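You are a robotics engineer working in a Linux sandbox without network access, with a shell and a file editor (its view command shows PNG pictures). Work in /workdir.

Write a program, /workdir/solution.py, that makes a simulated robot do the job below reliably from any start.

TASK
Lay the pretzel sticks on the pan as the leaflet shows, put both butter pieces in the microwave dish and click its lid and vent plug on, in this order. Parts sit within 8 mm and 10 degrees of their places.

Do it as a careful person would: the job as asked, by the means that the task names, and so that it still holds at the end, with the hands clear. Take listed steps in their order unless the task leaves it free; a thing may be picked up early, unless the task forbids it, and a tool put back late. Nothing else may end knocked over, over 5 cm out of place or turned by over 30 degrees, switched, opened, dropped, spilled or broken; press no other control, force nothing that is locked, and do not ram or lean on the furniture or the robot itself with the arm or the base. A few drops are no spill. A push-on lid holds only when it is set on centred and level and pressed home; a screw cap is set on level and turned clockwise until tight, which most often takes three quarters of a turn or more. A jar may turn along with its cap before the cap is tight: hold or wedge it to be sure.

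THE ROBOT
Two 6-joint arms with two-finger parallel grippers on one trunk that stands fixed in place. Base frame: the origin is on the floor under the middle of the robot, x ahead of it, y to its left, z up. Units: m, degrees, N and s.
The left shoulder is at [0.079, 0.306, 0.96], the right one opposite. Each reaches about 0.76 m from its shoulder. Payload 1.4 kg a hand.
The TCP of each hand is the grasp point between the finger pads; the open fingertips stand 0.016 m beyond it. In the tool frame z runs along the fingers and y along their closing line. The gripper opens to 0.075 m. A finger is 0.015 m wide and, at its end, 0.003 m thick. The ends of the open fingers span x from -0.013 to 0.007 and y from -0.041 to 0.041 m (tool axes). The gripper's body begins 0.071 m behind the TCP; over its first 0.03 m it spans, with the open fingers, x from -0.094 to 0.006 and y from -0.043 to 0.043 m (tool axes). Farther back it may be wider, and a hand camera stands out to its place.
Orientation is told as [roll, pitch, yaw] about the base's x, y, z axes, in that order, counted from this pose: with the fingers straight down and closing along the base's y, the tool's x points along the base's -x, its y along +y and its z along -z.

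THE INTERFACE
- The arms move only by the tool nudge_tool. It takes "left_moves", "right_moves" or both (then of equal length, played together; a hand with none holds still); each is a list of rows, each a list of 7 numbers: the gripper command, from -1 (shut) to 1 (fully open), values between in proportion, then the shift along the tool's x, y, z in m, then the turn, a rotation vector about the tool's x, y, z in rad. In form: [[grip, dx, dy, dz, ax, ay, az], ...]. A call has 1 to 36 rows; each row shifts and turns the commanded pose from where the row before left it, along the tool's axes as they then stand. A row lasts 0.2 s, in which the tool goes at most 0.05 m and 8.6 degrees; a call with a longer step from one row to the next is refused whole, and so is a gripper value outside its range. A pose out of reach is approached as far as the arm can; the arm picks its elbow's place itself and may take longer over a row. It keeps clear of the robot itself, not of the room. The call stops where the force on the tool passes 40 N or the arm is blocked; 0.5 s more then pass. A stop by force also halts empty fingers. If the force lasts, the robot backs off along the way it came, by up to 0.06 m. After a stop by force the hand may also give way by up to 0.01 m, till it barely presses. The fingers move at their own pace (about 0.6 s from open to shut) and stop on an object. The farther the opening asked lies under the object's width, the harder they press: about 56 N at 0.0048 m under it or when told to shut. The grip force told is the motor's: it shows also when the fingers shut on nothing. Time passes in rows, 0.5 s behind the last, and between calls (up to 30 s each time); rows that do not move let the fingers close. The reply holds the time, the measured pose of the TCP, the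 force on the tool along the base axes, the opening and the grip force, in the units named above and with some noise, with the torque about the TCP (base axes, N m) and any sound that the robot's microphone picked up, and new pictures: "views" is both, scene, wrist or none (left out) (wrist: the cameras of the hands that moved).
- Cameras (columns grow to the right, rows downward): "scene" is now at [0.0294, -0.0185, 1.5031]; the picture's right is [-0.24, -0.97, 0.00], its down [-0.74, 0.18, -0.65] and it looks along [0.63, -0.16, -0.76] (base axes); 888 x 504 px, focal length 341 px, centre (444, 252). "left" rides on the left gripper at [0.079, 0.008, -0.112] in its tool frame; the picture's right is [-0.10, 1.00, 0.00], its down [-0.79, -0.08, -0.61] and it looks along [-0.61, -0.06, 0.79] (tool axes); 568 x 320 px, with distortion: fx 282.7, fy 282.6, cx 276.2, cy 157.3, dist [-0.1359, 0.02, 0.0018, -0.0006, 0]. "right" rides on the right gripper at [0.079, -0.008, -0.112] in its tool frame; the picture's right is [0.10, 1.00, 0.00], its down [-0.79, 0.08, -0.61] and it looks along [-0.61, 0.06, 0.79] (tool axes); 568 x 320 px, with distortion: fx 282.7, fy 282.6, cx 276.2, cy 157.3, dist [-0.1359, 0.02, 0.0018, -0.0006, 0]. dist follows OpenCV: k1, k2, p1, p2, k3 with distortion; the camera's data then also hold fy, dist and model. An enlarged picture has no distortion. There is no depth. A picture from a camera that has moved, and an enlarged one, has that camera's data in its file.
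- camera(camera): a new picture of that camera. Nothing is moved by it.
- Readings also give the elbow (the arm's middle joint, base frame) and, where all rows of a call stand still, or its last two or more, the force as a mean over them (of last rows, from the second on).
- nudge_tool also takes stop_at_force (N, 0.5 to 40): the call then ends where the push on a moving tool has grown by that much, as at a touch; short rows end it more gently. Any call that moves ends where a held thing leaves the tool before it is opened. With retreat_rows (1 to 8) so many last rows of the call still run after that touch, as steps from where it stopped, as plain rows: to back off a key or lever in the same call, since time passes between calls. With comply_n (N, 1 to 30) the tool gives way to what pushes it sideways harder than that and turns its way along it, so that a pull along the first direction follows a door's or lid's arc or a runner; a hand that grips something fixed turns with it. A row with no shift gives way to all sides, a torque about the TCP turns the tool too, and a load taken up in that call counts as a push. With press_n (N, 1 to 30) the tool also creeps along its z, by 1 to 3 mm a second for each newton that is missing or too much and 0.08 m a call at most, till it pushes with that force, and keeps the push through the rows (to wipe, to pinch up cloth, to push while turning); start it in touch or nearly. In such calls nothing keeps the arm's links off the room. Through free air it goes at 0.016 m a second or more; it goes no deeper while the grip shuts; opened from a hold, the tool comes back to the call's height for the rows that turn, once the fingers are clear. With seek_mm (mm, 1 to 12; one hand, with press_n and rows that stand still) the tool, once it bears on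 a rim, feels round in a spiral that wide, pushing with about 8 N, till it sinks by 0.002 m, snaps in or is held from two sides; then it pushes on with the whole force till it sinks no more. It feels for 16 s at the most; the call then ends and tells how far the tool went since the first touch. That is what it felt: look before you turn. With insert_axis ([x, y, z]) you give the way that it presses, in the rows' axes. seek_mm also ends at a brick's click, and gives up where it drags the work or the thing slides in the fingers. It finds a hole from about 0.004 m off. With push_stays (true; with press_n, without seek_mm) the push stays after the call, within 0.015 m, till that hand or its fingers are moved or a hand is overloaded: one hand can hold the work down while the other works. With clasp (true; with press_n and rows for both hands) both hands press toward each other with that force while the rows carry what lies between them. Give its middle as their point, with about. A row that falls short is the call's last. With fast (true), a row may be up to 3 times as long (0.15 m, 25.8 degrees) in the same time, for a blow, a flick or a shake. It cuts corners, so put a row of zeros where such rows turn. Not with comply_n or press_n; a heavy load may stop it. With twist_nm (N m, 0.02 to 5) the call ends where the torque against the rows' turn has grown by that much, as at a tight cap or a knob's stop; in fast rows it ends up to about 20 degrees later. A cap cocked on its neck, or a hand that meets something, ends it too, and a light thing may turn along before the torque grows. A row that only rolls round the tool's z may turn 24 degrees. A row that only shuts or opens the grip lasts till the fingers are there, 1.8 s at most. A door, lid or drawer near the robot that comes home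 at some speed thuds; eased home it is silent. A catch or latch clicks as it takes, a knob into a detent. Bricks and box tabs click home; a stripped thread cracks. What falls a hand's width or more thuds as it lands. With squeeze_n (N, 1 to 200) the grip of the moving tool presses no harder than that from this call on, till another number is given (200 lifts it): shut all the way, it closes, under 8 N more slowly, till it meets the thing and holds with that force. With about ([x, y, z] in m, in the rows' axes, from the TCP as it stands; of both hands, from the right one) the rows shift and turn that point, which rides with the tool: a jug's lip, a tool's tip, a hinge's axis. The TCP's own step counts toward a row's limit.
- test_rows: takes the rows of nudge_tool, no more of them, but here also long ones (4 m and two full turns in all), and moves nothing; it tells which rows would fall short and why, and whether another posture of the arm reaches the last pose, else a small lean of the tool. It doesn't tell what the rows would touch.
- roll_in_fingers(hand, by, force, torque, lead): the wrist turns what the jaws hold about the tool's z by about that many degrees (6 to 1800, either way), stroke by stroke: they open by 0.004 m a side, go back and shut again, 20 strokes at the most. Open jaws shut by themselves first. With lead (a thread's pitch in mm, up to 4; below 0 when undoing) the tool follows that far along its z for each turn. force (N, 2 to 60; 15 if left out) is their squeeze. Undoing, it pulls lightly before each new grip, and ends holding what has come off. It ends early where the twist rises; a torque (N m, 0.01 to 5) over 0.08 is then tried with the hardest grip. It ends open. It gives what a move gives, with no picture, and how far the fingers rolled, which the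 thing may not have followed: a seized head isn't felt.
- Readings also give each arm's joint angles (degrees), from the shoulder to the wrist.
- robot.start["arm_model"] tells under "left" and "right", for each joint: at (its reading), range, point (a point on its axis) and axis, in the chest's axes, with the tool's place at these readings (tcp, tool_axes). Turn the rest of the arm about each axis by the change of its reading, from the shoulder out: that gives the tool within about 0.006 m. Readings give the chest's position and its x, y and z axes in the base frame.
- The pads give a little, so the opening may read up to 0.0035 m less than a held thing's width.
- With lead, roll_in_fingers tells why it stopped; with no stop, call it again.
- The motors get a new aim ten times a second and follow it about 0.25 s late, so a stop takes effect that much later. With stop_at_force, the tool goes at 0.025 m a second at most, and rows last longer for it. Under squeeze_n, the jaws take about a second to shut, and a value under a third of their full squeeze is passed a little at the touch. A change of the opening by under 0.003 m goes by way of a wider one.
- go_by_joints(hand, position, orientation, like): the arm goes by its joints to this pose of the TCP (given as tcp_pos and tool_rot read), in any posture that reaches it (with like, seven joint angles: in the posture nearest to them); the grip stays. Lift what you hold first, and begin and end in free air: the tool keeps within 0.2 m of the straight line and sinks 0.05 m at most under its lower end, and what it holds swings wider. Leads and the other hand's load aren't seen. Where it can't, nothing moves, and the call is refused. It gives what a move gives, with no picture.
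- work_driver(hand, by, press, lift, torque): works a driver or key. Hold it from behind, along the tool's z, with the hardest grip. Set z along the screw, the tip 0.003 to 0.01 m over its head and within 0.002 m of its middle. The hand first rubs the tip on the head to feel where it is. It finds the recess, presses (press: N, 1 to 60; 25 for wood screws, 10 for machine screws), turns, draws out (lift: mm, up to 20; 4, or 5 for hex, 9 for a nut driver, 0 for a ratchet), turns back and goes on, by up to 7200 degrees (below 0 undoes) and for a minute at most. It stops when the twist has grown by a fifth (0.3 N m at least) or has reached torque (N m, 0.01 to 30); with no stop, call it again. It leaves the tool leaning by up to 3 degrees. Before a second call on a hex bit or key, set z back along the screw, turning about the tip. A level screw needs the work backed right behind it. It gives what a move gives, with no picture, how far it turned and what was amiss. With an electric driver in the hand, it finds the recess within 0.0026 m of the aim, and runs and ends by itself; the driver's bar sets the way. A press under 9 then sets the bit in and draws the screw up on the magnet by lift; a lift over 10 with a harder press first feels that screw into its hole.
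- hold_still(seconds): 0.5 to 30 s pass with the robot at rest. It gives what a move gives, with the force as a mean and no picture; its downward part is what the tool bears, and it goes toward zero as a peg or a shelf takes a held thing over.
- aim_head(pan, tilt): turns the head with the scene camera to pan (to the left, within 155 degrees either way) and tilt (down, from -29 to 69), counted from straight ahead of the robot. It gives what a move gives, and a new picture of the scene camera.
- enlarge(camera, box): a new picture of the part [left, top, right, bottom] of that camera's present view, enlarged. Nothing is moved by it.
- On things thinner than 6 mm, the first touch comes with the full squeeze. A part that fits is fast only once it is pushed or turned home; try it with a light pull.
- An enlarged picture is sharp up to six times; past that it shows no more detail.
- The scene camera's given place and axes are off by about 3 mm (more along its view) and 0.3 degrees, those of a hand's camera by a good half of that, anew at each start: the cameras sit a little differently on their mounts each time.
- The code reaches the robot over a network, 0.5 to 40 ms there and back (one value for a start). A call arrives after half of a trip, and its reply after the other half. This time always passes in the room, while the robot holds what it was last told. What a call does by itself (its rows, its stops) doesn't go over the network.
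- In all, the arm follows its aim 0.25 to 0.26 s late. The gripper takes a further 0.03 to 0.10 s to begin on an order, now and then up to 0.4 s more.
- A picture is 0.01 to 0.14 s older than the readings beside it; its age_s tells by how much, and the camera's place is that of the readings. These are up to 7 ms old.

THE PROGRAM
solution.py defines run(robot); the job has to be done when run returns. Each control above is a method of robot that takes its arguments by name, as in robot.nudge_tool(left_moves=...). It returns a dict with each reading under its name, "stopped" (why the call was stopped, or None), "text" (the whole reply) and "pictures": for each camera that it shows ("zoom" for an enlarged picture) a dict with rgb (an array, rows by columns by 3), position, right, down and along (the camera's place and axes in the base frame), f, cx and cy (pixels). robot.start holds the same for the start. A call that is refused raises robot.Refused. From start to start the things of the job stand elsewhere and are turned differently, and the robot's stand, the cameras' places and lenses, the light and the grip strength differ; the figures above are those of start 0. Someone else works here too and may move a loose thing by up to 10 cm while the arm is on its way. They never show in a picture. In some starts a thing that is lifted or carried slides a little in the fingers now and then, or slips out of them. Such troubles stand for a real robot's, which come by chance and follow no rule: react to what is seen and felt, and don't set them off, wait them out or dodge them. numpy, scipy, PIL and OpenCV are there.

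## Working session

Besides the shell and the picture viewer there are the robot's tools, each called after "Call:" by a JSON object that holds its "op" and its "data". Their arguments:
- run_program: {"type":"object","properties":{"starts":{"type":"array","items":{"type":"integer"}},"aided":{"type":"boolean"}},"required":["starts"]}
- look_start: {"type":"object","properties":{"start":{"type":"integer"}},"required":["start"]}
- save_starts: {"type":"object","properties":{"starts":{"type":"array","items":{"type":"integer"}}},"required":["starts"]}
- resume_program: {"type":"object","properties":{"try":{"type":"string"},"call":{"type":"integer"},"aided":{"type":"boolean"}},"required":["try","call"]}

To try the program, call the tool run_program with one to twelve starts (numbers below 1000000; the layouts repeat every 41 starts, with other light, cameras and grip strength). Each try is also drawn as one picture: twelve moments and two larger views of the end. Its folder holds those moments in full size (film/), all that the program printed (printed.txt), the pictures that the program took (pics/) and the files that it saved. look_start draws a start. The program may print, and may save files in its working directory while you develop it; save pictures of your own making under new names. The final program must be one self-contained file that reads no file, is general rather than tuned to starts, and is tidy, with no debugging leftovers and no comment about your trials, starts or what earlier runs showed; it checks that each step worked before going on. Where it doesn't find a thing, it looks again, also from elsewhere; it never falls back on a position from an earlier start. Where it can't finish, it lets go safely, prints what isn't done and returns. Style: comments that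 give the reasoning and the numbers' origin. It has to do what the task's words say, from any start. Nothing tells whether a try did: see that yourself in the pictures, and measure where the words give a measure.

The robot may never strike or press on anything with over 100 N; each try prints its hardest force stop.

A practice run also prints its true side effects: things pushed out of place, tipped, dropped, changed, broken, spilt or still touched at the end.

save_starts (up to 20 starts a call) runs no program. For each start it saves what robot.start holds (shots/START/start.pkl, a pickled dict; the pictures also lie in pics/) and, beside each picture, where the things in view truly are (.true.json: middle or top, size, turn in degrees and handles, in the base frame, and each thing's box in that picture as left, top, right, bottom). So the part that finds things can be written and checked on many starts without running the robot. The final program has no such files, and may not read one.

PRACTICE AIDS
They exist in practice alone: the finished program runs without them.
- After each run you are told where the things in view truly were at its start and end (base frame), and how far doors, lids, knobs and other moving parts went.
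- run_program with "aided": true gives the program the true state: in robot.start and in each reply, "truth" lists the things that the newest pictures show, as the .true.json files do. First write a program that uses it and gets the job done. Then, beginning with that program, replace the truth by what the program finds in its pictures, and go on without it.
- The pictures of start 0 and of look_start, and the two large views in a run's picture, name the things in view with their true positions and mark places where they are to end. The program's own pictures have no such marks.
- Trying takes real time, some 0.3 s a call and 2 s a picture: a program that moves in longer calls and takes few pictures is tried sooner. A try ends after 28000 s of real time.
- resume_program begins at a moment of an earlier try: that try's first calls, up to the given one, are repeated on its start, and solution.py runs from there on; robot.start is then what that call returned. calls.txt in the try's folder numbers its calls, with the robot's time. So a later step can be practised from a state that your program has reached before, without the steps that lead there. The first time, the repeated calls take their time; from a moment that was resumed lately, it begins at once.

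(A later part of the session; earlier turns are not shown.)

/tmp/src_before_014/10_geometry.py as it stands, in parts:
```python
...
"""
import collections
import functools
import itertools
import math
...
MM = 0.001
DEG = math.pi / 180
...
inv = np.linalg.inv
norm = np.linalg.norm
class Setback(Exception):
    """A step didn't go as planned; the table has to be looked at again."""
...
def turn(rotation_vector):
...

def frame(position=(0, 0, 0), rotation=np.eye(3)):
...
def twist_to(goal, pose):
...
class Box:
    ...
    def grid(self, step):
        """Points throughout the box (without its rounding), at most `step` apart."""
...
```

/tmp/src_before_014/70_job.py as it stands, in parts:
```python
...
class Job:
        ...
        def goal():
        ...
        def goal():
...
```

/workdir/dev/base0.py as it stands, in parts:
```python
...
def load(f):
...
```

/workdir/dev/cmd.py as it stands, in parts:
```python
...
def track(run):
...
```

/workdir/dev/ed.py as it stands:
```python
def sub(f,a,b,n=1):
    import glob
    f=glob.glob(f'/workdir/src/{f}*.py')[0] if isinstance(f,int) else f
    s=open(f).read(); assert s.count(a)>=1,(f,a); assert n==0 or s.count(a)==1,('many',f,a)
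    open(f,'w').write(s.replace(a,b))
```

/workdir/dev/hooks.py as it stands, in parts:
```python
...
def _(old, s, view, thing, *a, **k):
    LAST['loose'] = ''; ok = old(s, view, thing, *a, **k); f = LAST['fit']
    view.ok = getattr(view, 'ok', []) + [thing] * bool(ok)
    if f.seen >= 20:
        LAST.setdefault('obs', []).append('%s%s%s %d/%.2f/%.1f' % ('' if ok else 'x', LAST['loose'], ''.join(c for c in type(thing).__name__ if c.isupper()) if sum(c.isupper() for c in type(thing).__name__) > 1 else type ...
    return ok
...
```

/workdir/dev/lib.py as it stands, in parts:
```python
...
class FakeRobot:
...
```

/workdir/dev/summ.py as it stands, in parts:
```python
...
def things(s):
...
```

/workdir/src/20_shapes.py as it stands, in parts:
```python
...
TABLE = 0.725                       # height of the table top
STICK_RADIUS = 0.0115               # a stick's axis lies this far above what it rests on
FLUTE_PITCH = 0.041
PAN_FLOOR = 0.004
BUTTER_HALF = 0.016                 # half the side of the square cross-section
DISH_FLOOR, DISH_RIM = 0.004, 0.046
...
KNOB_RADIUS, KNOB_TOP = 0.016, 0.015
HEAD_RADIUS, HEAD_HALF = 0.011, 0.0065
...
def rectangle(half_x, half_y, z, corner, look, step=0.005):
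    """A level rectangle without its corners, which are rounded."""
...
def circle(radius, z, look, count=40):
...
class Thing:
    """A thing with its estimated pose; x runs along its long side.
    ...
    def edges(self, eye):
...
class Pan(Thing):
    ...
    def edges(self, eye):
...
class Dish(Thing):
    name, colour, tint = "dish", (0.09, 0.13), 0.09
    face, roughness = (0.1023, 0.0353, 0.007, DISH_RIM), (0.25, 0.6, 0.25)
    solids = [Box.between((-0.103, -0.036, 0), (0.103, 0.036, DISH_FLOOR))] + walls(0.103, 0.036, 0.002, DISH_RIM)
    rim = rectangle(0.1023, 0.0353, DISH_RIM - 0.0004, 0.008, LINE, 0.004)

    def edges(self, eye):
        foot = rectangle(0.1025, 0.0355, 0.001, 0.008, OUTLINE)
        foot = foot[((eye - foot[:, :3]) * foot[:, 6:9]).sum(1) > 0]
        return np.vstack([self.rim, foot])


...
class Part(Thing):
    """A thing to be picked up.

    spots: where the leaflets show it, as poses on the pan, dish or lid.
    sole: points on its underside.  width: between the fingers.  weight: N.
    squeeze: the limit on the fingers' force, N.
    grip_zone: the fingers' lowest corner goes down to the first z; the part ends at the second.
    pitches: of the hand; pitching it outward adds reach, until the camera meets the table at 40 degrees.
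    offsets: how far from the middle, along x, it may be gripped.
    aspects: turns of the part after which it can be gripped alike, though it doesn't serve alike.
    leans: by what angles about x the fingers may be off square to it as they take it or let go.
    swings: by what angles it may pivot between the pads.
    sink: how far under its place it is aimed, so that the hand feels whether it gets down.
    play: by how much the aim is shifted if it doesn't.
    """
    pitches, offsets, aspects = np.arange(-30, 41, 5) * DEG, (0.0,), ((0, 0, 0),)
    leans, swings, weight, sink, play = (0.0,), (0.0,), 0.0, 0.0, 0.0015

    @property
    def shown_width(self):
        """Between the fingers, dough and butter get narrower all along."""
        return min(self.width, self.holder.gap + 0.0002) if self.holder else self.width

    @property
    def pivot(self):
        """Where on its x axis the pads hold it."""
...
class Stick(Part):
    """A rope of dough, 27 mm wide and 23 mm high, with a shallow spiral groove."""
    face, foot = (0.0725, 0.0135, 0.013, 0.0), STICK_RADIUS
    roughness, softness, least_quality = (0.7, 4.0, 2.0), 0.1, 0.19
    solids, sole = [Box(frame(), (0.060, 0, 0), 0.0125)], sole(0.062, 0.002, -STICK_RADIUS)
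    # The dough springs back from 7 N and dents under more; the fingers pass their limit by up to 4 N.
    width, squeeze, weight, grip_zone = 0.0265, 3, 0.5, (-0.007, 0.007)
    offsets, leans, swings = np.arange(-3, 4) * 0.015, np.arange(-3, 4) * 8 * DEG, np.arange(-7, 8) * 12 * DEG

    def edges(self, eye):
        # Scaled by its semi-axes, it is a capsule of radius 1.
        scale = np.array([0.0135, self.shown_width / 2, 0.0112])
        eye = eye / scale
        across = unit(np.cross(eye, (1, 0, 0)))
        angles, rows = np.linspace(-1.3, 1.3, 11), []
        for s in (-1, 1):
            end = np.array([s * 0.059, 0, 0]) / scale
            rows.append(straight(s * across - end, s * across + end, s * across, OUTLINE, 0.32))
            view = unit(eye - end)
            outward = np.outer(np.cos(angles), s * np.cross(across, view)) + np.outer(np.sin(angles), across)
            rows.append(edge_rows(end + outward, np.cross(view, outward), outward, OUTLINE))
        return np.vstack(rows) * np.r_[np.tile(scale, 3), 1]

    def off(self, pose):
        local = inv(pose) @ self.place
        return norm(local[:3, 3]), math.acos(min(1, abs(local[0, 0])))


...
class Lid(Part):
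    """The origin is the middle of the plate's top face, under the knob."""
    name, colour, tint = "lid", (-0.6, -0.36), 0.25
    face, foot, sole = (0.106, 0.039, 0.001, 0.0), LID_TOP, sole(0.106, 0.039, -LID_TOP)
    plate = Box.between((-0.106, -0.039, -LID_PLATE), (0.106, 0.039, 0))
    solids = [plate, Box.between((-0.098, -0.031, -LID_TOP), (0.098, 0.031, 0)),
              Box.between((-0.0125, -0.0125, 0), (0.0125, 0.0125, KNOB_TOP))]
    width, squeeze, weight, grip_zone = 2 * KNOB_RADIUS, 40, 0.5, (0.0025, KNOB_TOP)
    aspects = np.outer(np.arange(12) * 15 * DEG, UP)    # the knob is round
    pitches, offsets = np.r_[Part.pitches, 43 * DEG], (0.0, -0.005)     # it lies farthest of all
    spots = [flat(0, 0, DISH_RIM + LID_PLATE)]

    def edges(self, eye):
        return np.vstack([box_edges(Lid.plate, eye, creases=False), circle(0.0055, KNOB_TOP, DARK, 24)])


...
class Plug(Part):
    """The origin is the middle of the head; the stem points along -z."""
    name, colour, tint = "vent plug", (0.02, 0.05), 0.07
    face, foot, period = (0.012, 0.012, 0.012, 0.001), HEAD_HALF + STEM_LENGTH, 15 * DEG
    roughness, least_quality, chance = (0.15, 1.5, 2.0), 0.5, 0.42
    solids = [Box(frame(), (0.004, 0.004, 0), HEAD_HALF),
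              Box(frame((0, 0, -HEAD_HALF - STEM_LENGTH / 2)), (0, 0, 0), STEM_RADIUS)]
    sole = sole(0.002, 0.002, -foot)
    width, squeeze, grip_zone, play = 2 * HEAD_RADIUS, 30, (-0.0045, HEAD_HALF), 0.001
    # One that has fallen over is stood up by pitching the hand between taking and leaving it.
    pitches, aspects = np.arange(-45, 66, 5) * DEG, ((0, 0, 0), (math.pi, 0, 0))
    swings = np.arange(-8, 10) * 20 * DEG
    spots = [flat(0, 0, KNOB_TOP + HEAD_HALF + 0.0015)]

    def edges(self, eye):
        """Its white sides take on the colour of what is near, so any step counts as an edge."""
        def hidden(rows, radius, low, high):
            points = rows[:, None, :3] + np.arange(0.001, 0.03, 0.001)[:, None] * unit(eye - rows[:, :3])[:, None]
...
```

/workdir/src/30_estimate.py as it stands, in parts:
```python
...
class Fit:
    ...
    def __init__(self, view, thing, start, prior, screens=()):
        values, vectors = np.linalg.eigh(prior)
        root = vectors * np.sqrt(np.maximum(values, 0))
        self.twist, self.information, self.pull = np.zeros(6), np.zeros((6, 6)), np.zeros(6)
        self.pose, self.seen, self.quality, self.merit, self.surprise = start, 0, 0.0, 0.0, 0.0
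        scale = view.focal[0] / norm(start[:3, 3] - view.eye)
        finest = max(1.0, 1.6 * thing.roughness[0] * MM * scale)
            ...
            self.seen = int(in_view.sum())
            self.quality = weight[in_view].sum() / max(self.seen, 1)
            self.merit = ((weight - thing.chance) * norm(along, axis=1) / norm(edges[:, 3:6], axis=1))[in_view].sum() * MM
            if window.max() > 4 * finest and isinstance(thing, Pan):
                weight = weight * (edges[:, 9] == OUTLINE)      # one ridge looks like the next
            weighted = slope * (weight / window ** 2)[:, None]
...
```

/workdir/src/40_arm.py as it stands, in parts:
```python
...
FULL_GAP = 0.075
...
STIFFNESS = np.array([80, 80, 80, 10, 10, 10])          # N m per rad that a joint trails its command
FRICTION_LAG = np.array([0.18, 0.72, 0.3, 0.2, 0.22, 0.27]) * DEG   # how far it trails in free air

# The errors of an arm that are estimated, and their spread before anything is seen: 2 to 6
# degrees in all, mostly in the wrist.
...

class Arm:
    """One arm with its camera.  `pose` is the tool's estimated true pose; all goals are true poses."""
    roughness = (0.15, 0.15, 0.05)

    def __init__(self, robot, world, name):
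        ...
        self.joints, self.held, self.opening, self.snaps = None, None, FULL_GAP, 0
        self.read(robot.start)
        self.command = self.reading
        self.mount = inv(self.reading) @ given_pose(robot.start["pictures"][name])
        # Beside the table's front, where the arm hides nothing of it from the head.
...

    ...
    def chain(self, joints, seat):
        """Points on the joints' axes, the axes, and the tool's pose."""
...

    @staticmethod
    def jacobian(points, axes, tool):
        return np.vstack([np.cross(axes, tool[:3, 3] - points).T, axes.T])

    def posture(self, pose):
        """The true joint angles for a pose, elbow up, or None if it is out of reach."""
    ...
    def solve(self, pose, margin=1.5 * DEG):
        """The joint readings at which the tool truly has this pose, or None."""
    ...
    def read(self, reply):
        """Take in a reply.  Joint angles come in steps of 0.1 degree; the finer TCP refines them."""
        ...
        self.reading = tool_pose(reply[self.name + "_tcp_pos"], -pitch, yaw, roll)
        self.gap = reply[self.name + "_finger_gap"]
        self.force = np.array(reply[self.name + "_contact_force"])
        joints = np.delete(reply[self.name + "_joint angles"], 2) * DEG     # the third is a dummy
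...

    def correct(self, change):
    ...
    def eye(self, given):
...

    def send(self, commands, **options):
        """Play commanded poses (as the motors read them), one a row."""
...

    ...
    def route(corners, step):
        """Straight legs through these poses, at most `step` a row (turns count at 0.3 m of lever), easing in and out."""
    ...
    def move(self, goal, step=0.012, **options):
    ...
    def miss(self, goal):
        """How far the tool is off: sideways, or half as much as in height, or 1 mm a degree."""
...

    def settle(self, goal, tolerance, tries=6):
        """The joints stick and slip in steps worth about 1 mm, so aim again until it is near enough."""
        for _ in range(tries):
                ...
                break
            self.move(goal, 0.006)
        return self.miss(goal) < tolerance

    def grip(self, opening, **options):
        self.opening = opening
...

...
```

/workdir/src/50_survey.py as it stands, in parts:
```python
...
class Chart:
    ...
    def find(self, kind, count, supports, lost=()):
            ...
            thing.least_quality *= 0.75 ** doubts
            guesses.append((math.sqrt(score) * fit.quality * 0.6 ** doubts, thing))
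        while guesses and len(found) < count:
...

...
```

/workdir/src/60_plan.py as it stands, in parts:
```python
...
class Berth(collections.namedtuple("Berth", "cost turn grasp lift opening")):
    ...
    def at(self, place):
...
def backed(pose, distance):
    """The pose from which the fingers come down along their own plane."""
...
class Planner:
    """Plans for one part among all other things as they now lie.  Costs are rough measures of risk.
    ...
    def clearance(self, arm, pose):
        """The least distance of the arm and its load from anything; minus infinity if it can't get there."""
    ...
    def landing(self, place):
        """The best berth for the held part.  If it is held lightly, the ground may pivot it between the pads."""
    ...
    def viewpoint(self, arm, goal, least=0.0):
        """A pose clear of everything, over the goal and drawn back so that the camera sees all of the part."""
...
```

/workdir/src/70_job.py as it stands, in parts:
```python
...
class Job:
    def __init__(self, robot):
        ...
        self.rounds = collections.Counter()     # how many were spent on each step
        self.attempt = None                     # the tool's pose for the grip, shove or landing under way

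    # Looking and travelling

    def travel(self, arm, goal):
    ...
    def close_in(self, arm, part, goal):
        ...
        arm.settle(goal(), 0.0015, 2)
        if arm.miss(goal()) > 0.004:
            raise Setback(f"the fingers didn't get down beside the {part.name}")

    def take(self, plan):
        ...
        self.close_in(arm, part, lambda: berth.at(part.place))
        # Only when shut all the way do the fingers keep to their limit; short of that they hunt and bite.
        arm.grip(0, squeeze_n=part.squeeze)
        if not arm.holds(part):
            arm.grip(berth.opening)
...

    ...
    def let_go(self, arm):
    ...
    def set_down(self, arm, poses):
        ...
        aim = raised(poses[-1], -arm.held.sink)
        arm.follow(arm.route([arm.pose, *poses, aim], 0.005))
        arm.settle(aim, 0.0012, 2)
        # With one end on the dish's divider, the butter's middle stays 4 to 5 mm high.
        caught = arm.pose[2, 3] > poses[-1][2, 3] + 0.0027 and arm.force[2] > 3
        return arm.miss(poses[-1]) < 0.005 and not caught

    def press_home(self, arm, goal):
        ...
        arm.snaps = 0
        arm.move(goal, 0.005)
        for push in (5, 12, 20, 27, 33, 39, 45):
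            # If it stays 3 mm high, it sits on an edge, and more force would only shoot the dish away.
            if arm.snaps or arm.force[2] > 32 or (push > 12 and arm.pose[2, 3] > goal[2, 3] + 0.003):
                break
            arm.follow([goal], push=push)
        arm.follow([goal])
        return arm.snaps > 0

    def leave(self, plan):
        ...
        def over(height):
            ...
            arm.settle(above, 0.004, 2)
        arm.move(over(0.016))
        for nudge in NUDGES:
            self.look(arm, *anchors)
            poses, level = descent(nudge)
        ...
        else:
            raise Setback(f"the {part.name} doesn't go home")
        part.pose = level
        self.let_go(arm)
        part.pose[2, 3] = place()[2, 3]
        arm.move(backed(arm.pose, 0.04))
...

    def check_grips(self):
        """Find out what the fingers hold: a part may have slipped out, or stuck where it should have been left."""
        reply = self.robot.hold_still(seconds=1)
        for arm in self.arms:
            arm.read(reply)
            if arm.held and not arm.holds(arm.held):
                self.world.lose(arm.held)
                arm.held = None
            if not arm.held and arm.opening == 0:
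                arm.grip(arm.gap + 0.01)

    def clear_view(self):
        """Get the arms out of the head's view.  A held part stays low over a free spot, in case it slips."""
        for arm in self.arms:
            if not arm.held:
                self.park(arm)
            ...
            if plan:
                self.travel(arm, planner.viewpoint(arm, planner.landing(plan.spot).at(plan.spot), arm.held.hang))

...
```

```bash
cd /workdir && for r in 020_start45 020_start8; do awk '/^LEAVE.*vent plug/{p=1} p' runs/$r/log.txt | cut -c1-150 | head -36; done
```

```text
LEAVE 327 vent plug closed dish (0.000 0.000 0.023 y0 t0) pivot 0
   r 329 n41 (0.376 -0.343 0.853 p15 y-48 r-0) miss [ 2.4 -0.8  0.3  0.1 -0.2  0.1] F [-1.8  0.2 -0.3] gap 20.8 
   look 330 d [ 0.1  1.  -0.3  0.3 -0.1 -0.1] | CD 106/0.89/2.4, BB 25/0.93/3.3, Plug 23/0.91/0.3 | held [ 0.1  0.   0.  -0.  -0.5  0. ]
   berth c0.4 lean 0 lift 0.0 swing 0
   r 331 n4 (0.377 -0.344 0.824 p14 y-48 r-0) miss [ 2.3 -0.6  2.2 -0.1 -0.6  0.2] F [-0.6  0.2  2. ] gap 20.8 
   look 332 d [ 0.3  0.1 -0.4  0.  -0.1 -0.1] | CD 104/0.86/1.3, BB 31/0.93/2.1, Plug 21/0.84/0.2 | held [ 0.2  0.   0.   0.  -0.9 -0. ]
   berth c0.5 lean 0 lift 0.0 swing 0
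   r 333 n2 (0.376 -0.343 0.821 p14 y-48 r-0) miss [ 0.3 -0.9  0.6 -0.1  0.   0. ] F [-3.5 -0.6  0.6] gap 20.8 
   r 334 n4 (0.376 -0.343 0.808 p14 y-48 r-0) miss [ 2.5 -1.3  8.6 -0.3 -0.4 -0.1] F [ 0.2 -0.2  8.9] gap 20.8 
   r 335 n1 (0.376 -0.343 0.808 p14 y-48 r-0) miss [ 2.1 -1.   7.4 -0.3 -0.5 -0.1] F [-1.2 -0.9 16.1] gap 20.8 {'push': 5}
   r 336 n1 (0.376 -0.343 0.808 p14 y-48 r-0) miss [ 1.8 -1.1  6.3 -0.3 -0.8 -0. ] F [-0.8  0.3 20.3] gap 20.8 {'push': 12}
   r 337 n1 (0.376 -0.343 0.808 p14 y-48 r-0) miss [ 2.8 -1.3  7.9 -0.4 -1.   0. ] F [-3.3  0.4 11.8] gap 20.8 
   r 338 n2 (0.376 -0.343 0.826 p14 y-48 r-0) miss [-2.1 -0.2 -1.5  0.1  0.5  0.1] F [ 0.2 -0.3 -2.5] gap 20.8 
   look 339 d [ 0.2  0.3 -0.4  0.1 -0.1 -0. ] | CD 98/0.87/0.8, BB 34/0.93/2.0, Plug 21/0.84/0.2 | held [ 0.2  0.   0.1  0.  -1.2 -0. ]
   berth c0.3 lean 0 lift 0.0 swing -0
   r 340 n1 (0.376 -0.344 0.822 p13 y-48 r-0) miss [ 1.4 -1.3 -3.5  0.2  0.2  0.3] F [-3.8  1.1  0.1] gap 20.8 
   r 341 n1 (0.376 -0.344 0.822 p13 y-48 r-0) miss [-2.3 -1.6 -1.7 -0.1  0.5 -0.1] F [ 2.9 -1.1 -2.1] gap 20.8 
   r 342 n1 (0.376 -0.344 0.822 p13 y-48 r-0) miss [-0.7 -1.5 -0.1 -0.1  0.1 -0.2] F [-0.2 -1.2 -2.1] gap 20.8 
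   r 343 n1 (0.376 -0.344 0.822 p13 y-48 r-0) miss [-0.2 -0.3 -0.5 -0.1  0.  -0.2] F [-1.3  0.2  0.4] gap 20.8 
   !! 344 None ['heard: snap']
   r 344 n4 (0.376 -0.344 0.809 p13 y-48 r-0) miss [-0.6  0.4  0.3  0.1  0.1 -0. ] F [-0.4 -0.1  5.5] gap 20.8 
   r 345 n1 (0.376 -0.344 0.809 p13 y-48 r-0) miss [-0.5  0.4  0.3  0.1  0.1 -0. ] F [-2.   0.1  3.7] gap 20.8 
   grip 346 (0.027,) {} gap 26.8 0.1
   r 347 n5 (0.376 -0.343 0.849 p13 y-47 r-0) miss [-0.5 -0.4  0.5 -0.1 -0.  -0. ] F [ 0.5 -0.7 -1.3] gap 26.8 
   look 348 d [ 0.1  0.3 -0.3  0.1 -0.  -0. ] | CD 90/0.90/0.6, BB 28/0.93/1.6, Plug 52/0.85/1.8 
   left at [-0.6  0.5  0.9]
   r 350 n9 (0.200 -0.500 0.980 p10 y-25 r0) miss [ 2.2  0.8 -0.4 -0.1  0.6  0.3] F [ 0.2  2.7 -2. ] gap 26.8 
SURVEY 352 11 
TRUTH sa[-124 2 7 y0 t0] ry[0 -1 7 y-0 t0] sa[-41 0 7 y0 t0] ry[-82 -2 7 y0 t0] sa[40 -3 7 y0 t0] ry[80 -4 7 y-2 t0] sa[124 1 7 y0 t0] wh[-35 0 -3 y0 
END calls 353 t=1361 cpu 260
LEAVE 300 vent plug closed dish (0.000 0.000 0.023 y0 t0) pivot 1
   r 301 n11 (0.396 -0.460 0.854 p15 y-132 r-0) miss [-1.7 -2.8  2.7 -0.3 -0.1 -0.1] F [-3.6  0.2  0.1] gap 20.8 
   look 302 d [ 1.  -0.4  0.5 -0.1 -0.2 -0. ] | CD 96/0.72/1.2, BB 68/0.64/2.7, Plug 23/0.70/0.4 | held [ 0.  -0.   0.1 -0.  -0.5  0. ]
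   berth c0.4 lean 0 lift 0.0 swing 0
   r 303 n4 (0.397 -0.460 0.825 p15 y-132 r-0) miss [-2.2 -0.7  1.4 -0.3  0.1 -0.1] F [-0.9 -1.4  0.5] gap 20.8 
   look 304 d [ 0.1 -0.1  0.  -0.1  0.   0.1] | CD 93/0.71/0.5, BB 74/0.44/3.7, Plug 24/0.58/0.6 | held [ 0.1 -0.   0.  -0.1 -0.6  0. ]
   berth c0.3 lean 0 lift 0.0 swing 0
   r 305 n2 (0.397 -0.460 0.822 p14 y-132 r-0) miss [-1.6  1.   0.1  0.2  0.4  0.1] F [-3.4  0.7  0. ] gap 20.8 
   r 306 n1 (0.397 -0.460 0.822 p14 y-132 r-0) miss [ 1.4 -0.6  0.4 -0.2 -0.3  0.1] F [0.1 0.4 1.1] gap 20.8 
   r 307 n1 (0.397 -0.460 0.822 p14 y-132 r-0) miss [-1.   0.5 -0.1  0.   0.2 -0.1] F [ 1.   0.5 -0.7] gap 20.8 
   r 308 n1 (0.397 -0.460 0.822 p14 y-132 r-0) miss [ 3.3 -1.5  2.  -0.3 -0.5 -0. ] F [-3.5  1.8  0.4] gap 20.8 
   r 309 n5 (0.397 -0.460 0.809 p14 y-132 r-0) miss [ 3.5 -1.6  9.3 -0.4 -0.8 -0. ] F [1.4 0.3 7.2] gap 20.8 
   r 310 n1 (0.397 -0.460 0.809 p14 y-132 r-0) miss [ 3.1 -1.6  8.3 -0.4 -0.6 -0.1] F [-1.9 -0.3 11.4] gap 20.8 {'push': 5}
   r 311 n1 (0.397 -0.460 0.809 p14 y-132 r-0) miss [ 2.9 -1.3  7.2 -0.3 -0.5 -0. ] F [-0.6 -0.6 19.9] gap 20.8 {'push': 12}
   r 312 n1 (0.397 -0.460 0.809 p14 y-132 r-0) miss [ 3.5 -1.6  8.9 -0.4 -0.7 -0. ] F [-1.6  0.5  9.4] gap 20.8 
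   r 313 n2 (0.397 -0.460 0.827 p14 y-132 r-0) miss [-2.7  1.4 -1.5  0.2  0.5 -0. ] F [-0.3  0.4 -2.5] gap 20.8 
   look 314 d [ 0.4  0.1 -0.1  0.  -0.1 -0. ] | CD 88/0.69/0.7, BB 74/0.58/1.1, Plug 23/0.70/0.5 | held [ 0.1 -0.  -0.  -0.  -0.8  0. ]
   berth c0.4 lean 0 lift 0.0 swing -0
   r 315 n2 (0.397 -0.461 0.822 p14 y-132 r-0) miss [-0.6  2.4 -5.4  0.1  0.4 -0.1] F [-1.3  0.5  0.6] gap 20.8 
   r 316 n2 (0.397 -0.461 0.822 p14 y-132 r-0) miss [-0.8  2.4 -3.1  0.2  0.6  0.1] F [ 0.9 -0.1 -2. ] gap 20.8 
   r 317 n1 (0.397 -0.461 0.822 p14 y-132 r-0) miss [ 1.8  0.2 -0.8 -0.2 -0.2  0. ] F [ 1.  -0.4 -2. ] gap 20.8 
   r 318 n1 (0.397 -0.461 0.822 p14 y-132 r-0) miss [-3.4  2.1 -0.5  0.1  0.5 -0. ] F [ 0.  -1.3 -0.5] gap 20.8 
   !! 319 None ['heard: snap']
   r 319 n4 (0.397 -0.461 0.809 p14 y-132 r-0) miss [-0.1  1.   0.5  0.3  0.1 -0. ] F [-0.4  1.3  3.3] gap 20.8 
   r 320 n1 (0.397 -0.461 0.809 p14 y-132 r-0) miss [-0.3  0.9  0.5  0.2 -0.  -0. ] F [ 2.1 -0.7  1.9] gap 20.8 
   grip 321 (0.027,) {} gap 27.1 1.1
   r 322 n5 (0.396 -0.460 0.849 p14 y-132 r0) miss [ 0.7 -0.7 -0.7 -0.   0.  -0.1] F [ 0.8  0.3 -2.4] gap 26.7 
   look 323 d [ 0.6  0.1  0.1  0.  -0.1  0. ] | CD 84/0.73/1.2, BB 84/0.57/1.1, Plug 52/0.70/2.1 
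   left at [0.1 0.6 1.5]
   r 325 n18 (0.200 -0.500 0.980 p10 y-25 r0) miss [-1.2  0.9  0.7 -0.3  0.  -0.1] F [ 0.3  0.7 -1.8] gap 26.7 
SURVEY 327 11 
TRUTH sa[-124 -1 7 y0 t0] ry[0 1 7 y-1 t0] sa[-40 -1 7 y-1 t0] ry[-82 -0 7 y-1 t0] sa[122 -3 7 y0 t0] ry[81 -2 7 y-1 t0] sa[43 -0 7 y-1 t1] wh[-39 0 -
END calls 328 t=1200 cpu 226
```

```bash
cd /workdir && cat dev/cmd.py | head -40; cat dev/lib.py | head -30
```

```text
exec(open('/workdir/dev/lib.py').read())
def track(run):
    R,V=pickle.load(open(f'{run}/rec.pkl','rb')); C={}; last={}
    for n,name,k,rep in R:
        if 'left_tcp_pos' not in rep: continue
        P={}
        for h in ('left','right'):
            r,p,y=np.array(rep[h+'_tool_rot'])*DEG; P[h]=tool_pose(rep[h+'_tcp_pos'],-p,y,r)
        if name=='nudge_tool':
            h='left' if 'left_moves' in k else 'right'
            if h not in C: C[h]=P[h]
            else:
                for row in k[h+'_moves']: C[h]=C[h]@frame(row[1:4],turn(row[4:]))
            yield n,h,k,rep,C[h],P[h]
            if rep['stopped']: C[h]=P[h]
if __name__=='__main__':
    import re
    for run in sys.argv[1:]:
        push={int(a):b for a,b in re.findall(r"[lr] (\d+) n.*'push': (\d+)",open(run+'/log.txt').read())}; s=''
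        for n,h,k,rep,C,P in track(run):
            if n in push: t=mmdeg(twist_to(C,P)); s+=('\n ' if push[n]=='5' else '')+' %s:%.0fmm/%.0fd/r%d/F%.0f%s%s'%(push[n],norm(t[:3]),norm(t[3:]),len(k[h+'_moves']),rep[h+'_contact_force'][2],'STOP'*bool(rep['stopped']),'SNAP'*('snap' in rep['text']))
        print(run,s)
"""offline helpers: exec the sources, fake robot"""
import sys,glob,pickle,json,time,os
sys.path.insert(0,'/workdir/dev')
for f in sorted(glob.glob('/workdir/src/*.py')): exec(compile(open(f).read(),f,'exec'),globals())
from mont import mont
from summ import things as true_things
np.set_printoptions(precision=3,suppress=True,linewidth=200)
class FakeRobot:
    class Refused(Exception): pass
    def __init__(s,log): s.start=log[0]; s.log=log; s.k=0
    def aim_head(s,**k): return s.log[1]
    def enlarge(s,**k): s.k+=1; return s.log[2+(s.k-1)%2]
KINDS={'fluted pan':Pan,'salted pretzel stick':SaltedStick,'rye pretzel stick':RyeStick,'microwave dish':Dish,'whole butter stick':WholeButter,'half butter stick':HalfButter,'microwave dish lid':Lid,'vent plug':Plug,'butter board':ButterBoard,'dough board':DoughBoard}
def draw(view,things,scale=1):
    im=np.clip(view.rgb,0,255).astype(np.uint8)[:,:,::-1].copy()
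    im=cv2.resize(im,None,fx=scale,fy=scale,interpolation=cv2.INTER_CUBIC)
    for t in things:
        e=t.edges(apply(inv(t.place),view.eye))
        for u,v in (view.project(apply(t.place,e[:,:3]))+.5)*scale-.5:
            if abs(u)<5000 and abs(v)<5000: cv2.circle(im,(int(round(u)),int(round(v))),1 if scale>1 else 0,(0,0,255),-1)
    return im
from base0 import load
class Cam:
    def __init__(s,d): s.d=d; s.cast=d['cast']; s.gap=d['gap']; s.pose=d['tool']
    def eye(s,g): return s.d['eye']
    blinds=Arm.blinds
def past(run,n):
    """a recorded hand view with the things as then estimated"""
    R,V=pickle.load(open(f'runs/{run}/rec.pkl','rb')); d=[v for v in V if v['n']==n][-1]
    shots=[r[0] for r in R if r[1] in ('camera','enlarge','aim_head')]
```

```bash
cd /workdir && cat > dev/jt.py <<'E'
exec(open('/workdir/dev/cmd.py').read().split("if __name__")[0])
import matplotlib; matplotlib.use('Agg'); import matplotlib.pyplot as plt
st=pickle.load(open('shots/0/start.pkl','rb')); job=Job(FakeRobot([st])); A={a.name:a for a in job.arms}
D=[]
for run in sys.argv[1:]:
    prev={}
    for n,h,k,rep,C,P in track(run):
        c,q=A[h].posture(C),A[h].posture(P)
        if c is None or q is None: prev.pop(h,None); continue
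        if h in prev and abs(rep[h+'_contact_force'][2])<3 and prev[h][2]<3:
            D.append((prev[h][0],prev[h][1],c,q,np.full(6,len(k[h+'_moves'])),np.full(6,hash((run,h))%1000)))
        prev[h]=c,q,abs(rep[h+'_contact_force'][2])
D=np.array(D); np.save('/tmp/jt.npy',D); c0,q0,c,q=(D[:,i]/DEG for i in range(4)); print(len(D))
fig,ax=plt.subplots(2,6,figsize=(20,8))
for j in range(6):
    ax[0,j].scatter((c-q0)[:,j],(q-q0)[:,j],s=3,c=D[:,5,0],cmap='tab20'); ax[0,j].set_xlim(-2,2); ax[0,j].set_ylim(-2,2); ax[0,j].grid()
    x=(q-q0)[:,j]; ax[1,j].scatter(np.sign(x)*np.log10(1+abs(x)*3),(c-q)[:,j],s=3,c=D[:,5,0],cmap='tab20'); ax[1,j].set_ylim(-1.3,1.3); ax[1,j].grid()
plt.tight_layout(); plt.savefig('/tmp/jt.png',dpi=80)
E
python3 dev/jt.py runs/020_start{44,45,66,8,69} 2>&1 | tail -3
```

```text
    import matplotlib; matplotlib.use('Agg'); import matplotlib.pyplot as plt
    ^^^^^^^^^^^^^^^^^
ModuleNotFoundError: No module named 'matplotlib'
```

```bash
cd /workdir && python3 - <<'E'
s=open('dev/jt.py').read()
s=s.replace("import matplotlib; matplotlib.use('Agg'); import matplotlib.pyplot as plt\n","")
s=s[:s.index('fig,ax')]+'''
def sc(x,y,lx,ly,g):
    im=np.full((300,300,3),255,np.uint8)
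    for t in np.arange(-2,2.1,.5):
        cv2.line(im,(int(150+t/lx*150),0),(int(150+t/lx*150),300),(200,200,200) if t else (0,0,0)); cv2.line(im,(0,int(150-t/ly*150)),(300,int(150-t/ly*150)),(200,200,200) if t else (0,0,0))
    for a,b,k in zip(x,y,g): cv2.circle(im,(int(150+a/lx*150),int(150-b/ly*150)),1,tuple(int(v) for v in np.random.RandomState(int(k)).randint(0,220,3)),-1)
    cv2.rectangle(im,(0,0),(299,299),(0,0,255)); return im
top=[sc((c-q0)[:,j],(q-q0)[:,j],2,2,D[:,5,0]) for j in range(5)]
bot=[sc(np.sign((q-q0)[:,j])*np.log10(1+abs((q-q0)[:,j])*3),(c-q)[:,j],2,1.3,D[:,5,0]) for j in range(5)]
cv2.imwrite('/tmp/jt.png',np.vstack([np.hstack(top),np.hstack(bot)]))
'''
open('dev/jt.py','w').write(s)
E
python3 dev/jt.py runs/020_start{44,45,66,8,69} 2>&1 | tail -3
```

```text
971
```

View /tmp/jt.png

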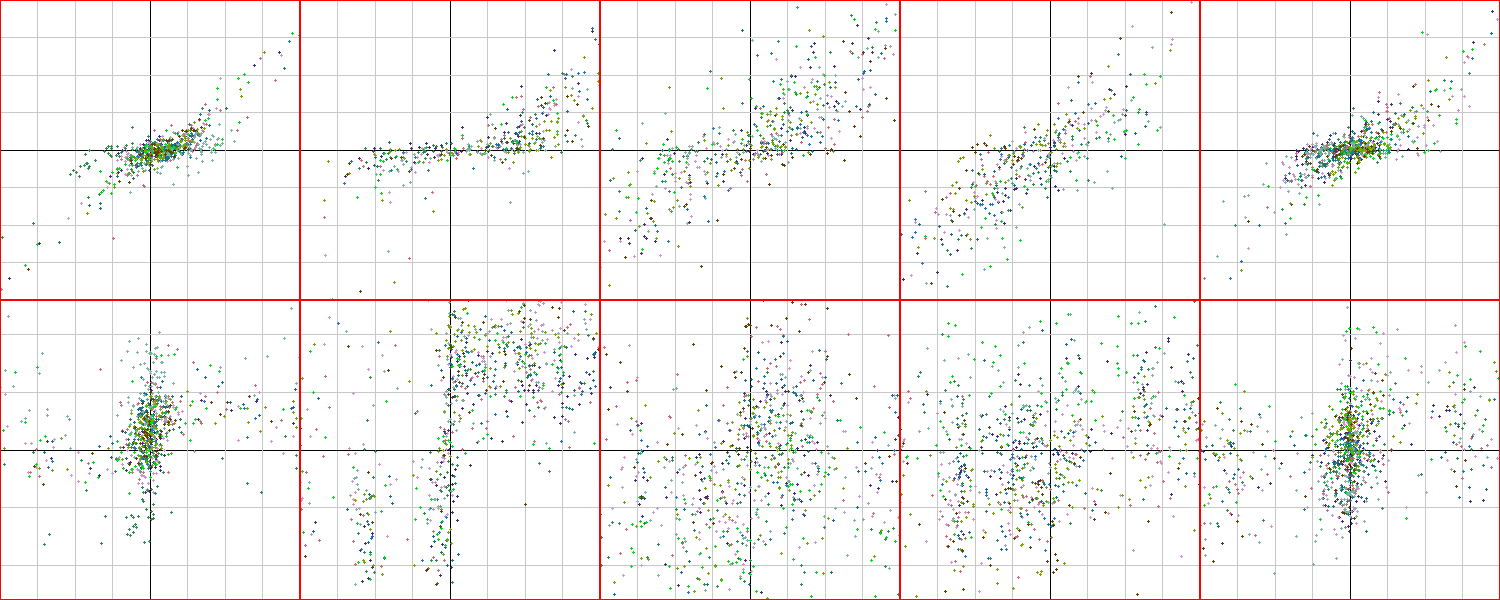

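```bash
cd /workdir && cp -r src /tmp/src_before_027 && python3 - <<'E'
exec(open('dev/ed.py').read())
# ---- arm
sub(40,'''FRICTION_LAG = np.array([0.18, 0.72, 0.3, 0.2, 0.22, 0.27]) * DEG   # how far it trails in free air
''','''FRICTION_LAG = np.array([0.18, 0.72, 0.3, 0.2, 0.22, 0.27]) * DEG   # how far it trails in free air
BRAKING = np.array([1.5, 1.5, 3, 6, 6, 6]) * DEG        # how much it may slow from row to row without swinging on
''')
sub(40,'''class Arm:
''','''def braked(path):
    """The rows along a path of joint angles, without its start, and with more of them where it has to slow down."""
    rows = [path[-1]]
    for joints in path[-2::-1]:
        while (parts := math.ceil(np.max(np.abs(joints - rows[-1]) / BRAKING) / len(rows))) > 1:
            rows.append(rows[-1] + (joints - rows[-1]) / parts)
        rows.append(joints)
    return rows[-2::-1]


class Arm:
''')
sub(40,'''        self.read(robot.start)
        self.command = self.reading
''','''        self.command = None                     # the pose that the motors aim at, as far as it is known
        self.read(robot.start)
''')
sub(40,'''        self.gap = reply[self.name + "_finger_gap"]
''','''        self.reply, self.gap, self.squeeze = reply, reply[self.name + "_finger_gap"], reply[self.name + "_gripper_force"]
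''')
s=open('src/40_arm.py').read()
a,b=s.index('    def send('),s.index('    @staticmethod\n    def route')
s=s[:a]+'''    def synchronise(self):
        """Rows count from the command, which is never told.  A move to where the arm is makes it known."""
        position, orientation, like = (self.reply[self.name + key] for key in ("_tcp_pos", "_tool_rot", "_joint angles"))
        self.command = self.reading
        with contextlib.suppress(self.robot.Refused):       # then it is still near the reading
            self.read(self.robot.go_by_joints(hand=self.name, position=position, orientation=orientation, like=like))

    def send(self, steps, **options):
        """Play these shifts and turns of the command, one a row."""
        rows = [[float(value) for value in (2 * self.opening / FULL_GAP - 1, *step)] for step in steps]
        for first in range(0, len(rows), 36):
            reply = self.robot.nudge_tool(**{self.name + "_moves": rows[first:first + 36]}, **options)
            self.read(reply)
            self.snaps += reply["text"].count("snap") - reply["text"].count("pop")
            if reply["stopped"] or "out of reach" in reply["text"]:
                self.command = None
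                raise Setback(f"the {self.name} arm {reply['stopped'] or 'fell short'}")

    def aim(self, commands):
        """Play commanded poses (as the motors read them), a row each unless that is too long a step."""
        steps, last, self.command = [], self.command, None
        for command in commands:
            twist = twist_to(command, last)
            for parts in range(1 + int(max(norm(twist[:3]) / 0.049, norm(twist[3:]) / (8.5 * DEG))), 0, -1):
                steps.append(np.round(twist_to(inv(last) @ command, np.eye(4)) / parts, 4))     # as the robot does
                last = last @ frame(steps[-1][:3], turn(steps[-1][3:]))
        self.send(steps)
        self.command = last

    def follow(self, poses, push=None):
        """Go through true poses, a row each.  With `push` it ends in touch, bearing down with that force.

        Friction makes each joint trail its command by a nearly constant angle, so the command
        leads by that much in the way that the joint is going.  The lead is learnt in free air.
        """
        if self.command is None:
            self.synchronise()
        if self.solve(poses[-1]) is None:
            raise Setback(f"the {self.name} arm can't reach that far")
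        commands, last, before = [], self.joints, self.joints
        path = braked([before] + [joints for joints in map(self.solve, poses) if joints is not None])
        lift = self.slope[2] / STIFFNESS            # the lead that makes the tool pull up with 1 N
        weight = self.held.weight if self.held else 0
        way, run = np.zeros(6), np.zeros(6)
        for number, joints in enumerate(path, 1):
            step = joints - last
            run = np.where(step * run < -1e-9, step, run + step)    # travel since the last reversal
            way = np.where(np.abs(run) > 0.06 * DEG, np.sign(run), 0)
            lead = np.where(way > 0, self.lag[1], np.where(way < 0, self.lag[0], self.lag.mean(0)))
            lead += lift * (weight - (push or 0) * number / len(path))
            commands.append(self.chain(joints + lead, self.seat)[2])
            last = joints
        self.aim(commands + commands[-1:])
        if push is None:
            for row, sign in enumerate((-1, 1)):
                learnt = self.lag[row] + 0.5 * (last - self.joints) * (way == sign)
                self.lag[row] = np.clip(learnt, sign * FRICTION_LAG - 0.7 * DEG, sign * FRICTION_LAG + 0.7 * DEG)
        moved = np.where(np.abs(run) > 0.6 * DEG, run, self.joints - before)
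        self.play = np.clip(self.play + moved / (0.15 * DEG), -1, 1)
        self.correct(0)
        if self.held and not self.holds(self.held):
            raise Setback(f"the {self.held.name} has left the fingers")

    def strength(self):
        """How hard it can bear down here.  It counts as blocked once its command leads by 0.13 m or 0.2 rad."""
        lead = self.slope @ (self.slope[2] / STIFFNESS)
        return min(0.12 / norm(lead[:3]), 0.18 / np.abs(self.slope[2] / STIFFNESS)[3:].max())

'''+s[b:]
a=s.index('    def grip(')
s=s[:a]+'''    def grip(self, opening, seconds=0.4, **options):
        self.opening = opening
        self.send(np.zeros((round(seconds / 0.2), 6)), **options)

    def holds(self, part):
        """Whether something of about the part's width keeps the fingers from the opening asked."""
        return 0.6 * part.width < self.gap < 1.15 * part.width and self.gap + self.squeeze * DOUGH_GIVE > self.opening + 0.002
'''
open('src/40_arm.py','w').write(s)
sub(10,'import collections\n','import collections\nimport contextlib\n')
sub(20,'''FLUTE_PITCH = 0.041
''','''DOUGH_GIVE = 0.00074                # by how much a stick narrows under a squeeze of 1 N
FLUTE_PITCH = 0.041
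''')
sub(20,'''    squeeze: the limit on the fingers' force, N.
''','''    squeeze: the limit on the fingers' force, N.  pinch: the opening that they are told to close to.
''')
sub(20,'''    leans, swings, weight, sink, play = (0.0,), (0.0,), 0.0, 0.0, 0.0015
''','''    leans, swings, weight, pinch, sink, play = (0.0,), (0.0,), 0.0, 0.0, 0.0, 0.0015
''')
sub(20,'''    # The dough springs back from 7 N and dents under more; the fingers pass their limit by up to 4 N.
    width, squeeze, weight, grip_zone = 0.0265, 3, 0.5, (-0.007, 0.007)
''','''    # The dough springs back from 7 N, at which it is 21 mm wide, and dents under more.  The fingers
    # may pass their limit on force at the touch, so their way is limited as well.
    width, squeeze, pinch, weight, grip_zone = 0.0265, 1.5, 0.021, 0.5, (-0.007, 0.007)
''')
sub(50,'math.sqrt(score) * fit.quality * 0.6 ** doubts','math.sqrt(score) * (fit.quality - thing.chance + Thing.chance) * 0.6 ** doubts')
E
sed -n 80,136p src/10_geometry.py | grep -n "def \|class "; cat dev/t2.py | head -40; cat dev/x2.py
```

```text
1:def lever(offset):
9:def axes_of(pose):
14:def spread(mm, degrees):
19:def unit(vectors):
23:class Box:
26:    def __init__(self, pose, half, radius=0.0):
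30:    def between(low, high):
34:    def top(self):
37:    def at(self, pose):
40:    def local(self, points):
43:    def distance(self, points):
47:    def hides(self, points, eye):
55:    def grid(self, step):
"""offline check of the finder on recorded surveys: t2.py [-a] run..."""
exec(open('/workdir/dev/lib.py').read())
def surveys(run):
    if os.path.exists(f'{run}/survey.pkl'):
        log=pickle.load(open(f'{run}/survey.pkl','rb')); yield 0,lambda:log,[t for r in log[1:] for t in r['truth']]; return
    if not os.path.exists(f'{run}/rec.pkl'): return
    R,V=pickle.load(open(f'{run}/rec.pkl','rb'))
    shots=[r for r in R if r[1] in ('camera','enlarge','aim_head')]
    files=[f for f in sorted(glob.glob(f'{run}/pics/*.png'),key=lambda f:int(os.path.basename(f).split('_')[0])) if '/000_' not in f]
    if len(files)!=len(shots): return
    head=[f for f,r in zip(files,shots) if r[1]=='aim_head'][0]
    Z=[(f,r) for f,r in zip(files,shots) if r[1]=='enlarge' and r[2]['camera']=='scene']
    for a,b in zip(Z[::2],Z[1::2]):
        yield b[1][0],(lambda a=a,b=b:[None,{'pictures':{'scene':load(head)}}]+[{'pictures':{'zoom':load(x[0])}} for x in (a,b)]),a[1][3].get('truth',[])+b[1][3].get('truth',[])
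def chart_of(log):
    w=World(); h=Head(FakeRobot(log),w); h.aim(0,58); w.corner=find_corner(h.wide)
    ch=Chart([h.zoom(np.zeros((1,3))+.5) for _ in range(2)],w.corner); w.fixed=furniture(w.corner)+ch.leaflets
    return w,h,ch
def check(log,T,kinds=None):
    w,h,ch=chart_of(log); T=list({(t['name'],tuple(t['centre'])):t for t in T}.values()); found=[]; out=[]
    for kind in w.kinds:
        keep=ch.open.copy(),ch.bare.copy(),ch.edges.copy(); sup=supports_among(found,w)
        new=ch.find(kind,kind.count+1,sup); tr=[x for x in T if KINDS.get(x['name']) is kind]
        ch.open,ch.bare,ch.edges=keep
        good=[];bad=[]
        for i,(s,t) in enumerate(new):
            m=[x for x in tr if norm((x['centre']-t.centre)[:2])<.022]
            if m: tr.remove(m[0]); good.append(s)
            else: bad.append(s)
            if i<kind.count: found.append(t); ch.claim(t)
        if issubclass(kind,Part) or tr:
            lo=0 if tr else min(good,default=1); hi=max(bad,default=0)
            out.append((kind.__name__,lo,hi))
    return out,ch,found
if __name__=='__main__':
  every='-a' in sys.argv
  for run in [a for a in sys.argv[1:] if a!='-a']:
    for n,log,T in surveys(run):
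        out,ch,found=check(log(),T)
        print(run[5:],n,' '.join('%s %.0f/%.0f%s'%(k[:2],lo*100,hi*100,'!!' if lo<1.5*hi or lo<CLEAR else '') for k,lo,hi in out),flush=True)
@wrap(Job, 'do')
def _(old, s):
    r, a = s.robot, s.arms[1]
    def show(tag, rep): 
        note(tag, rep.get('clock'), [l for l in rep['text'].split('\n') if l and not l.startswith(('clock', 'left_', 'right_', 'chest', 'head'))], rep.get('right_tcp_pos'), rep.get('right_tool_rot')); return rep
    def probe():
        for row in ([1, -.7, 0, 0, 0, 0, 0], [1, 0, 0, 0, 0, 0, 0]): note('   T', r.test_rows(right_moves=[row])['text'][:330].replace('\n', ' '))
    def sync(rep):
        rep2 = show('go', r.go_by_joints(hand='right', position=rep['right_tcp_pos'], orientation=rep['right_tool_rot'], like=rep['right_joint angles']))
        a.read(rep); a.command = a.reading; a.read(rep2)
    def wander():
        res = []
        for p in [(.3, -.3, .95), (.35, -.2, 1), (.3, -.3, .95), (.25, -.4, .9), (.3, -.3, .95)]:
            a.send(a.route([a.command, tool_pose(p, (p[0] - .3) * 3, (p[0] - .3) * 9, (p[0] - .3) * 2)], .03)); res.append(twist_to(a.reading, a.command))
        note('   mean residual', mmdeg((res[2] + res[4]) / 2), 'half diff', mmdeg((res[2] - res[4]) / 2))
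    show('start', r.start); probe(); wander()
    sync(r.hold_still(seconds=.5)); wander()
    for k in range(2):
        rep = show('stop', r.nudge_tool(right_moves=[[1, -.03, 0.02, 0, 0, .1, 0]] * 4, stop_at_force=.5)); a.read(rep); a.command = a.reading
        if k: sync(rep)
        wander()
    rep = show('press', r.nudge_tool(right_moves=[[1, 0, 0, 0, 0, 0, 0]] * 4, press_n=5, insert_axis=[0.2, 0, 1], seek_mm=3)); sync(rep); wander()
```

```bash
cd /workdir && python3 - <<'E'
exec(open('dev/ed.py').read())
sub(40,'''    def settle(self, goal, tolerance, tries=6):
''','''    def caught(self, goal):
        """Whether it bears on something over the goal.  With one end on the dish's divider, butter stays 4 mm high."""
        return self.pose[2, 3] > goal[2, 3] + 0.0027 and self.force[2] > 3

    def settle(self, goal, tolerance, tries, **options):
''')
sub(40,'''            self.move(goal, 0.006)
        return self.miss(goal) < tolerance
''','''            self.move(goal, 0.006, **options)
''')
sub(20,'''    face, roughness = (0.1023, 0.0353, 0.007, DISH_RIM), (0.25, 0.6, 0.25)
''','''    face, roughness, least_quality = (0.1023, 0.0353, 0.007, DISH_RIM), (0.25, 0.6, 0.25), 0.7
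''')
sub(20,'''    play: by how much the aim is shifted if it doesn't.
''','''    play: by how much the aim is shifted if it doesn't.  catch: the force that it takes to click it home, N.
''')
sub(20,'''    width, squeeze, weight, grip_zone = 2 * KNOB_RADIUS, 40, 0.5, (0.0025, KNOB_TOP)
''','''    width, squeeze, weight, catch, grip_zone = 2 * KNOB_RADIUS, 40, 0.5, 24, (0.0025, KNOB_TOP)
''')
sub(20,'''    width, squeeze, grip_zone, play = 2 * HEAD_RADIUS, 30, (-0.0045, HEAD_HALF), 0.001
''','''    width, squeeze, catch, grip_zone, play = 2 * HEAD_RADIUS, 30, 6, (-0.0045, HEAD_HALF), 0.001
''')
sub(70,'''        self.attempt = None                     # the tool's pose for the grip, shove or landing under way
''','''        self.attempt = None                     # the tool's pose for the grip, shove or landing under way
        self.grips = 0                          # since a part was last set down as planned
''')
sub(70,'''        if arm.miss(goal()) > 0.004:
''','''        if arm.miss(goal()) > 0.004 or arm.caught(goal()):
''')
sub(70,'''        # Only when shut all the way do the fingers keep to their limit; short of that they hunt and bite.
        arm.grip(0, squeeze_n=part.squeeze)
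''','''        # A light grip takes up to 2 s to come to rest.  If the last ones didn't hold, the part may be thinner.
        arm.grip(max(0, part.pinch - min(self.grips, 3) * MM), 2, squeeze_n=part.squeeze + 0.5 * min(self.grips, 3) * bool(part.pinch))
        self.grips += 1
''')
sub(70,'''        arm.follow(arm.route([arm.pose, *poses, aim], 0.005))
        arm.settle(aim, 0.0012, 2)
        # With one end on the dish's divider, the butter's middle stays 4 to 5 mm high.
        caught = arm.pose[2, 3] > poses[-1][2, 3] + 0.0027 and arm.force[2] > 3
        return arm.miss(poses[-1]) < 0.005 and not caught
''','''        arm.follow(arm.route([arm.pose, *poses, aim], 0.005), push=0)
        arm.settle(aim, 0.0012, 2, push=0)
        return arm.miss(poses[-1]) < 0.005 and not arm.caught(poses[-1])
''')
sub(70,'''        arm.move(goal, 0.005)
        for push in (5, 12, 20, 27, 33, 39, 45):
            # If it stays 3 mm high, it sits on an edge, and more force would only shoot the dish away.
            if arm.snaps or arm.force[2] > 32 or (push > 12 and arm.pose[2, 3] > goal[2, 3] + 0.003):
                break
            arm.follow([goal], push=push)
        arm.follow([goal])
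''','''        arm.move(goal, 0.005, push=0)
        shares = np.array([0.2, 0.5, 0.85, 1.1, 1.4, 1.65, 1.9])
        for push in np.unique(np.minimum(shares * arm.held.catch, arm.strength())):
            # If it stays high, it sits on an edge, and more force would only shoot the dish away.
            if arm.snaps or arm.force[2] > 32 or (push > 0.6 * arm.held.catch and arm.caught(goal)):
                break
            arm.follow([goal], push=push)
        arm.follow([goal], push=0)
''')
sub(70,'''        arm.move(over(0.016))
        for nudge''','''        arm.move(over(0.016))
        clicks = clicks and arm.strength() > part.catch         # else it is only set on, for a better grip
        for nudge''')
sub(70,'''        part.pose = level
        self.let_go(arm)
''','''        part.pose, self.grips = level, 0
        self.let_go(arm)
''')
sub(70,'''            if not arm.held and arm.opening == 0:
                arm.grip(arm.gap + 0.01)

    def clear_view(self):
        """Get the arms out of the head's view.  A held part stays low over a free spot, in case it slips."""
        for arm in self.arms:
''','''            if not arm.held and arm.opening <= Stick.pinch:
                arm.grip(arm.gap + 0.01)

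    def rise(self, arm):
        """After a setback the hand may be anywhere among the things.  The safe way out is straight up."""
        planner, pose = Planner(self.world, arm.held), arm.pose
        least = min(planner.clearance(arm, pose), 0.008) - 0.003
        while pose[2, 3] < TABLE + 0.09 and planner.clearance(arm, backed(pose, 0.01)) > least:
            pose = backed(pose, 0.01)
        if pose is not arm.pose:
            arm.move(pose)

    def clear_view(self):
        """Get the arms out of the head's view.  A held part stays low over a free spot, in case it slips."""
        for arm in self.arms:
            self.rise(arm)
''')
sub(70,'''                self.travel(arm, planner.viewpoint(arm, planner.landing(plan.spot).at(plan.spot), arm.held.hang))''',
'''                self.travel(arm, planner.viewpoint(arm, planner.landing(plan.spot).at(plan.spot), max(arm.held.hang, 0.06)))''')
sub(70,'''        for arm in self.arms:
            plan = arm.held and Planner''','''        for arm in self.arms:
            self.rise(arm)
            plan = arm.held and Planner''')
sub(70,'''        reply = self.robot.hold_still(seconds=1)
''','''        reply = self.robot.hold_still(seconds=0.5)
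''')
sub(30,'''            self.quality = weight[in_view].sum() / max(self.seen, 1)
''','''            self.quality = weight[in_view].sum() / max(self.seen, 1)
            facing = (edges[:, 6:8] * in_view[:, None]) ** 2
            self.weakest = np.min((weight @ facing + 3 * self.quality) / (facing.sum(0) + 3))
''')
sub(30,'''        self.pose, self.seen, self.quality, self.merit, self.surprise = start, 0, 0.0, 0.0, 0.0
''','''        self.pose, self.seen, self.quality, self.weakest, self.merit, self.surprise = start, 0, 0.0, 0.0, 0.0, 0.0
''')
sub('dev/hooks.py',"f.seen, f.quality, norm(f.twist[:3]) * 1e3))","f.seen, f.quality, f.weakest, norm(f.twist[:3]) * 1e3))")
sub('dev/hooks.py',"'%s%s%s %d/%.2f/%.1f'","'%s%s%s %d/%.2f/%.2f/%.1f'")
E
(python3 dev/t3.py 14 25 30 5 28 17 32 3 4 1 & python3 dev/t3.py 0 2 6 7 8 9 10 11 12 13 15 16 18 19 20 21 22 23; wait) 2>&1 | cut -c1-220
```

```text
Still running in the background as job /tmp/bash_jobs.1000/6ae01f28733a (pid 9343).
```

```bash
cd /workdir && cat /tmp/bash_jobs.1000/6ae01f28733a/stdout; ps aux | grep t3.py | head -3
```

```text
agent     9372  0.0  0.0   4320  2676 ?        S    10:03   0:00 grep t3.py
```

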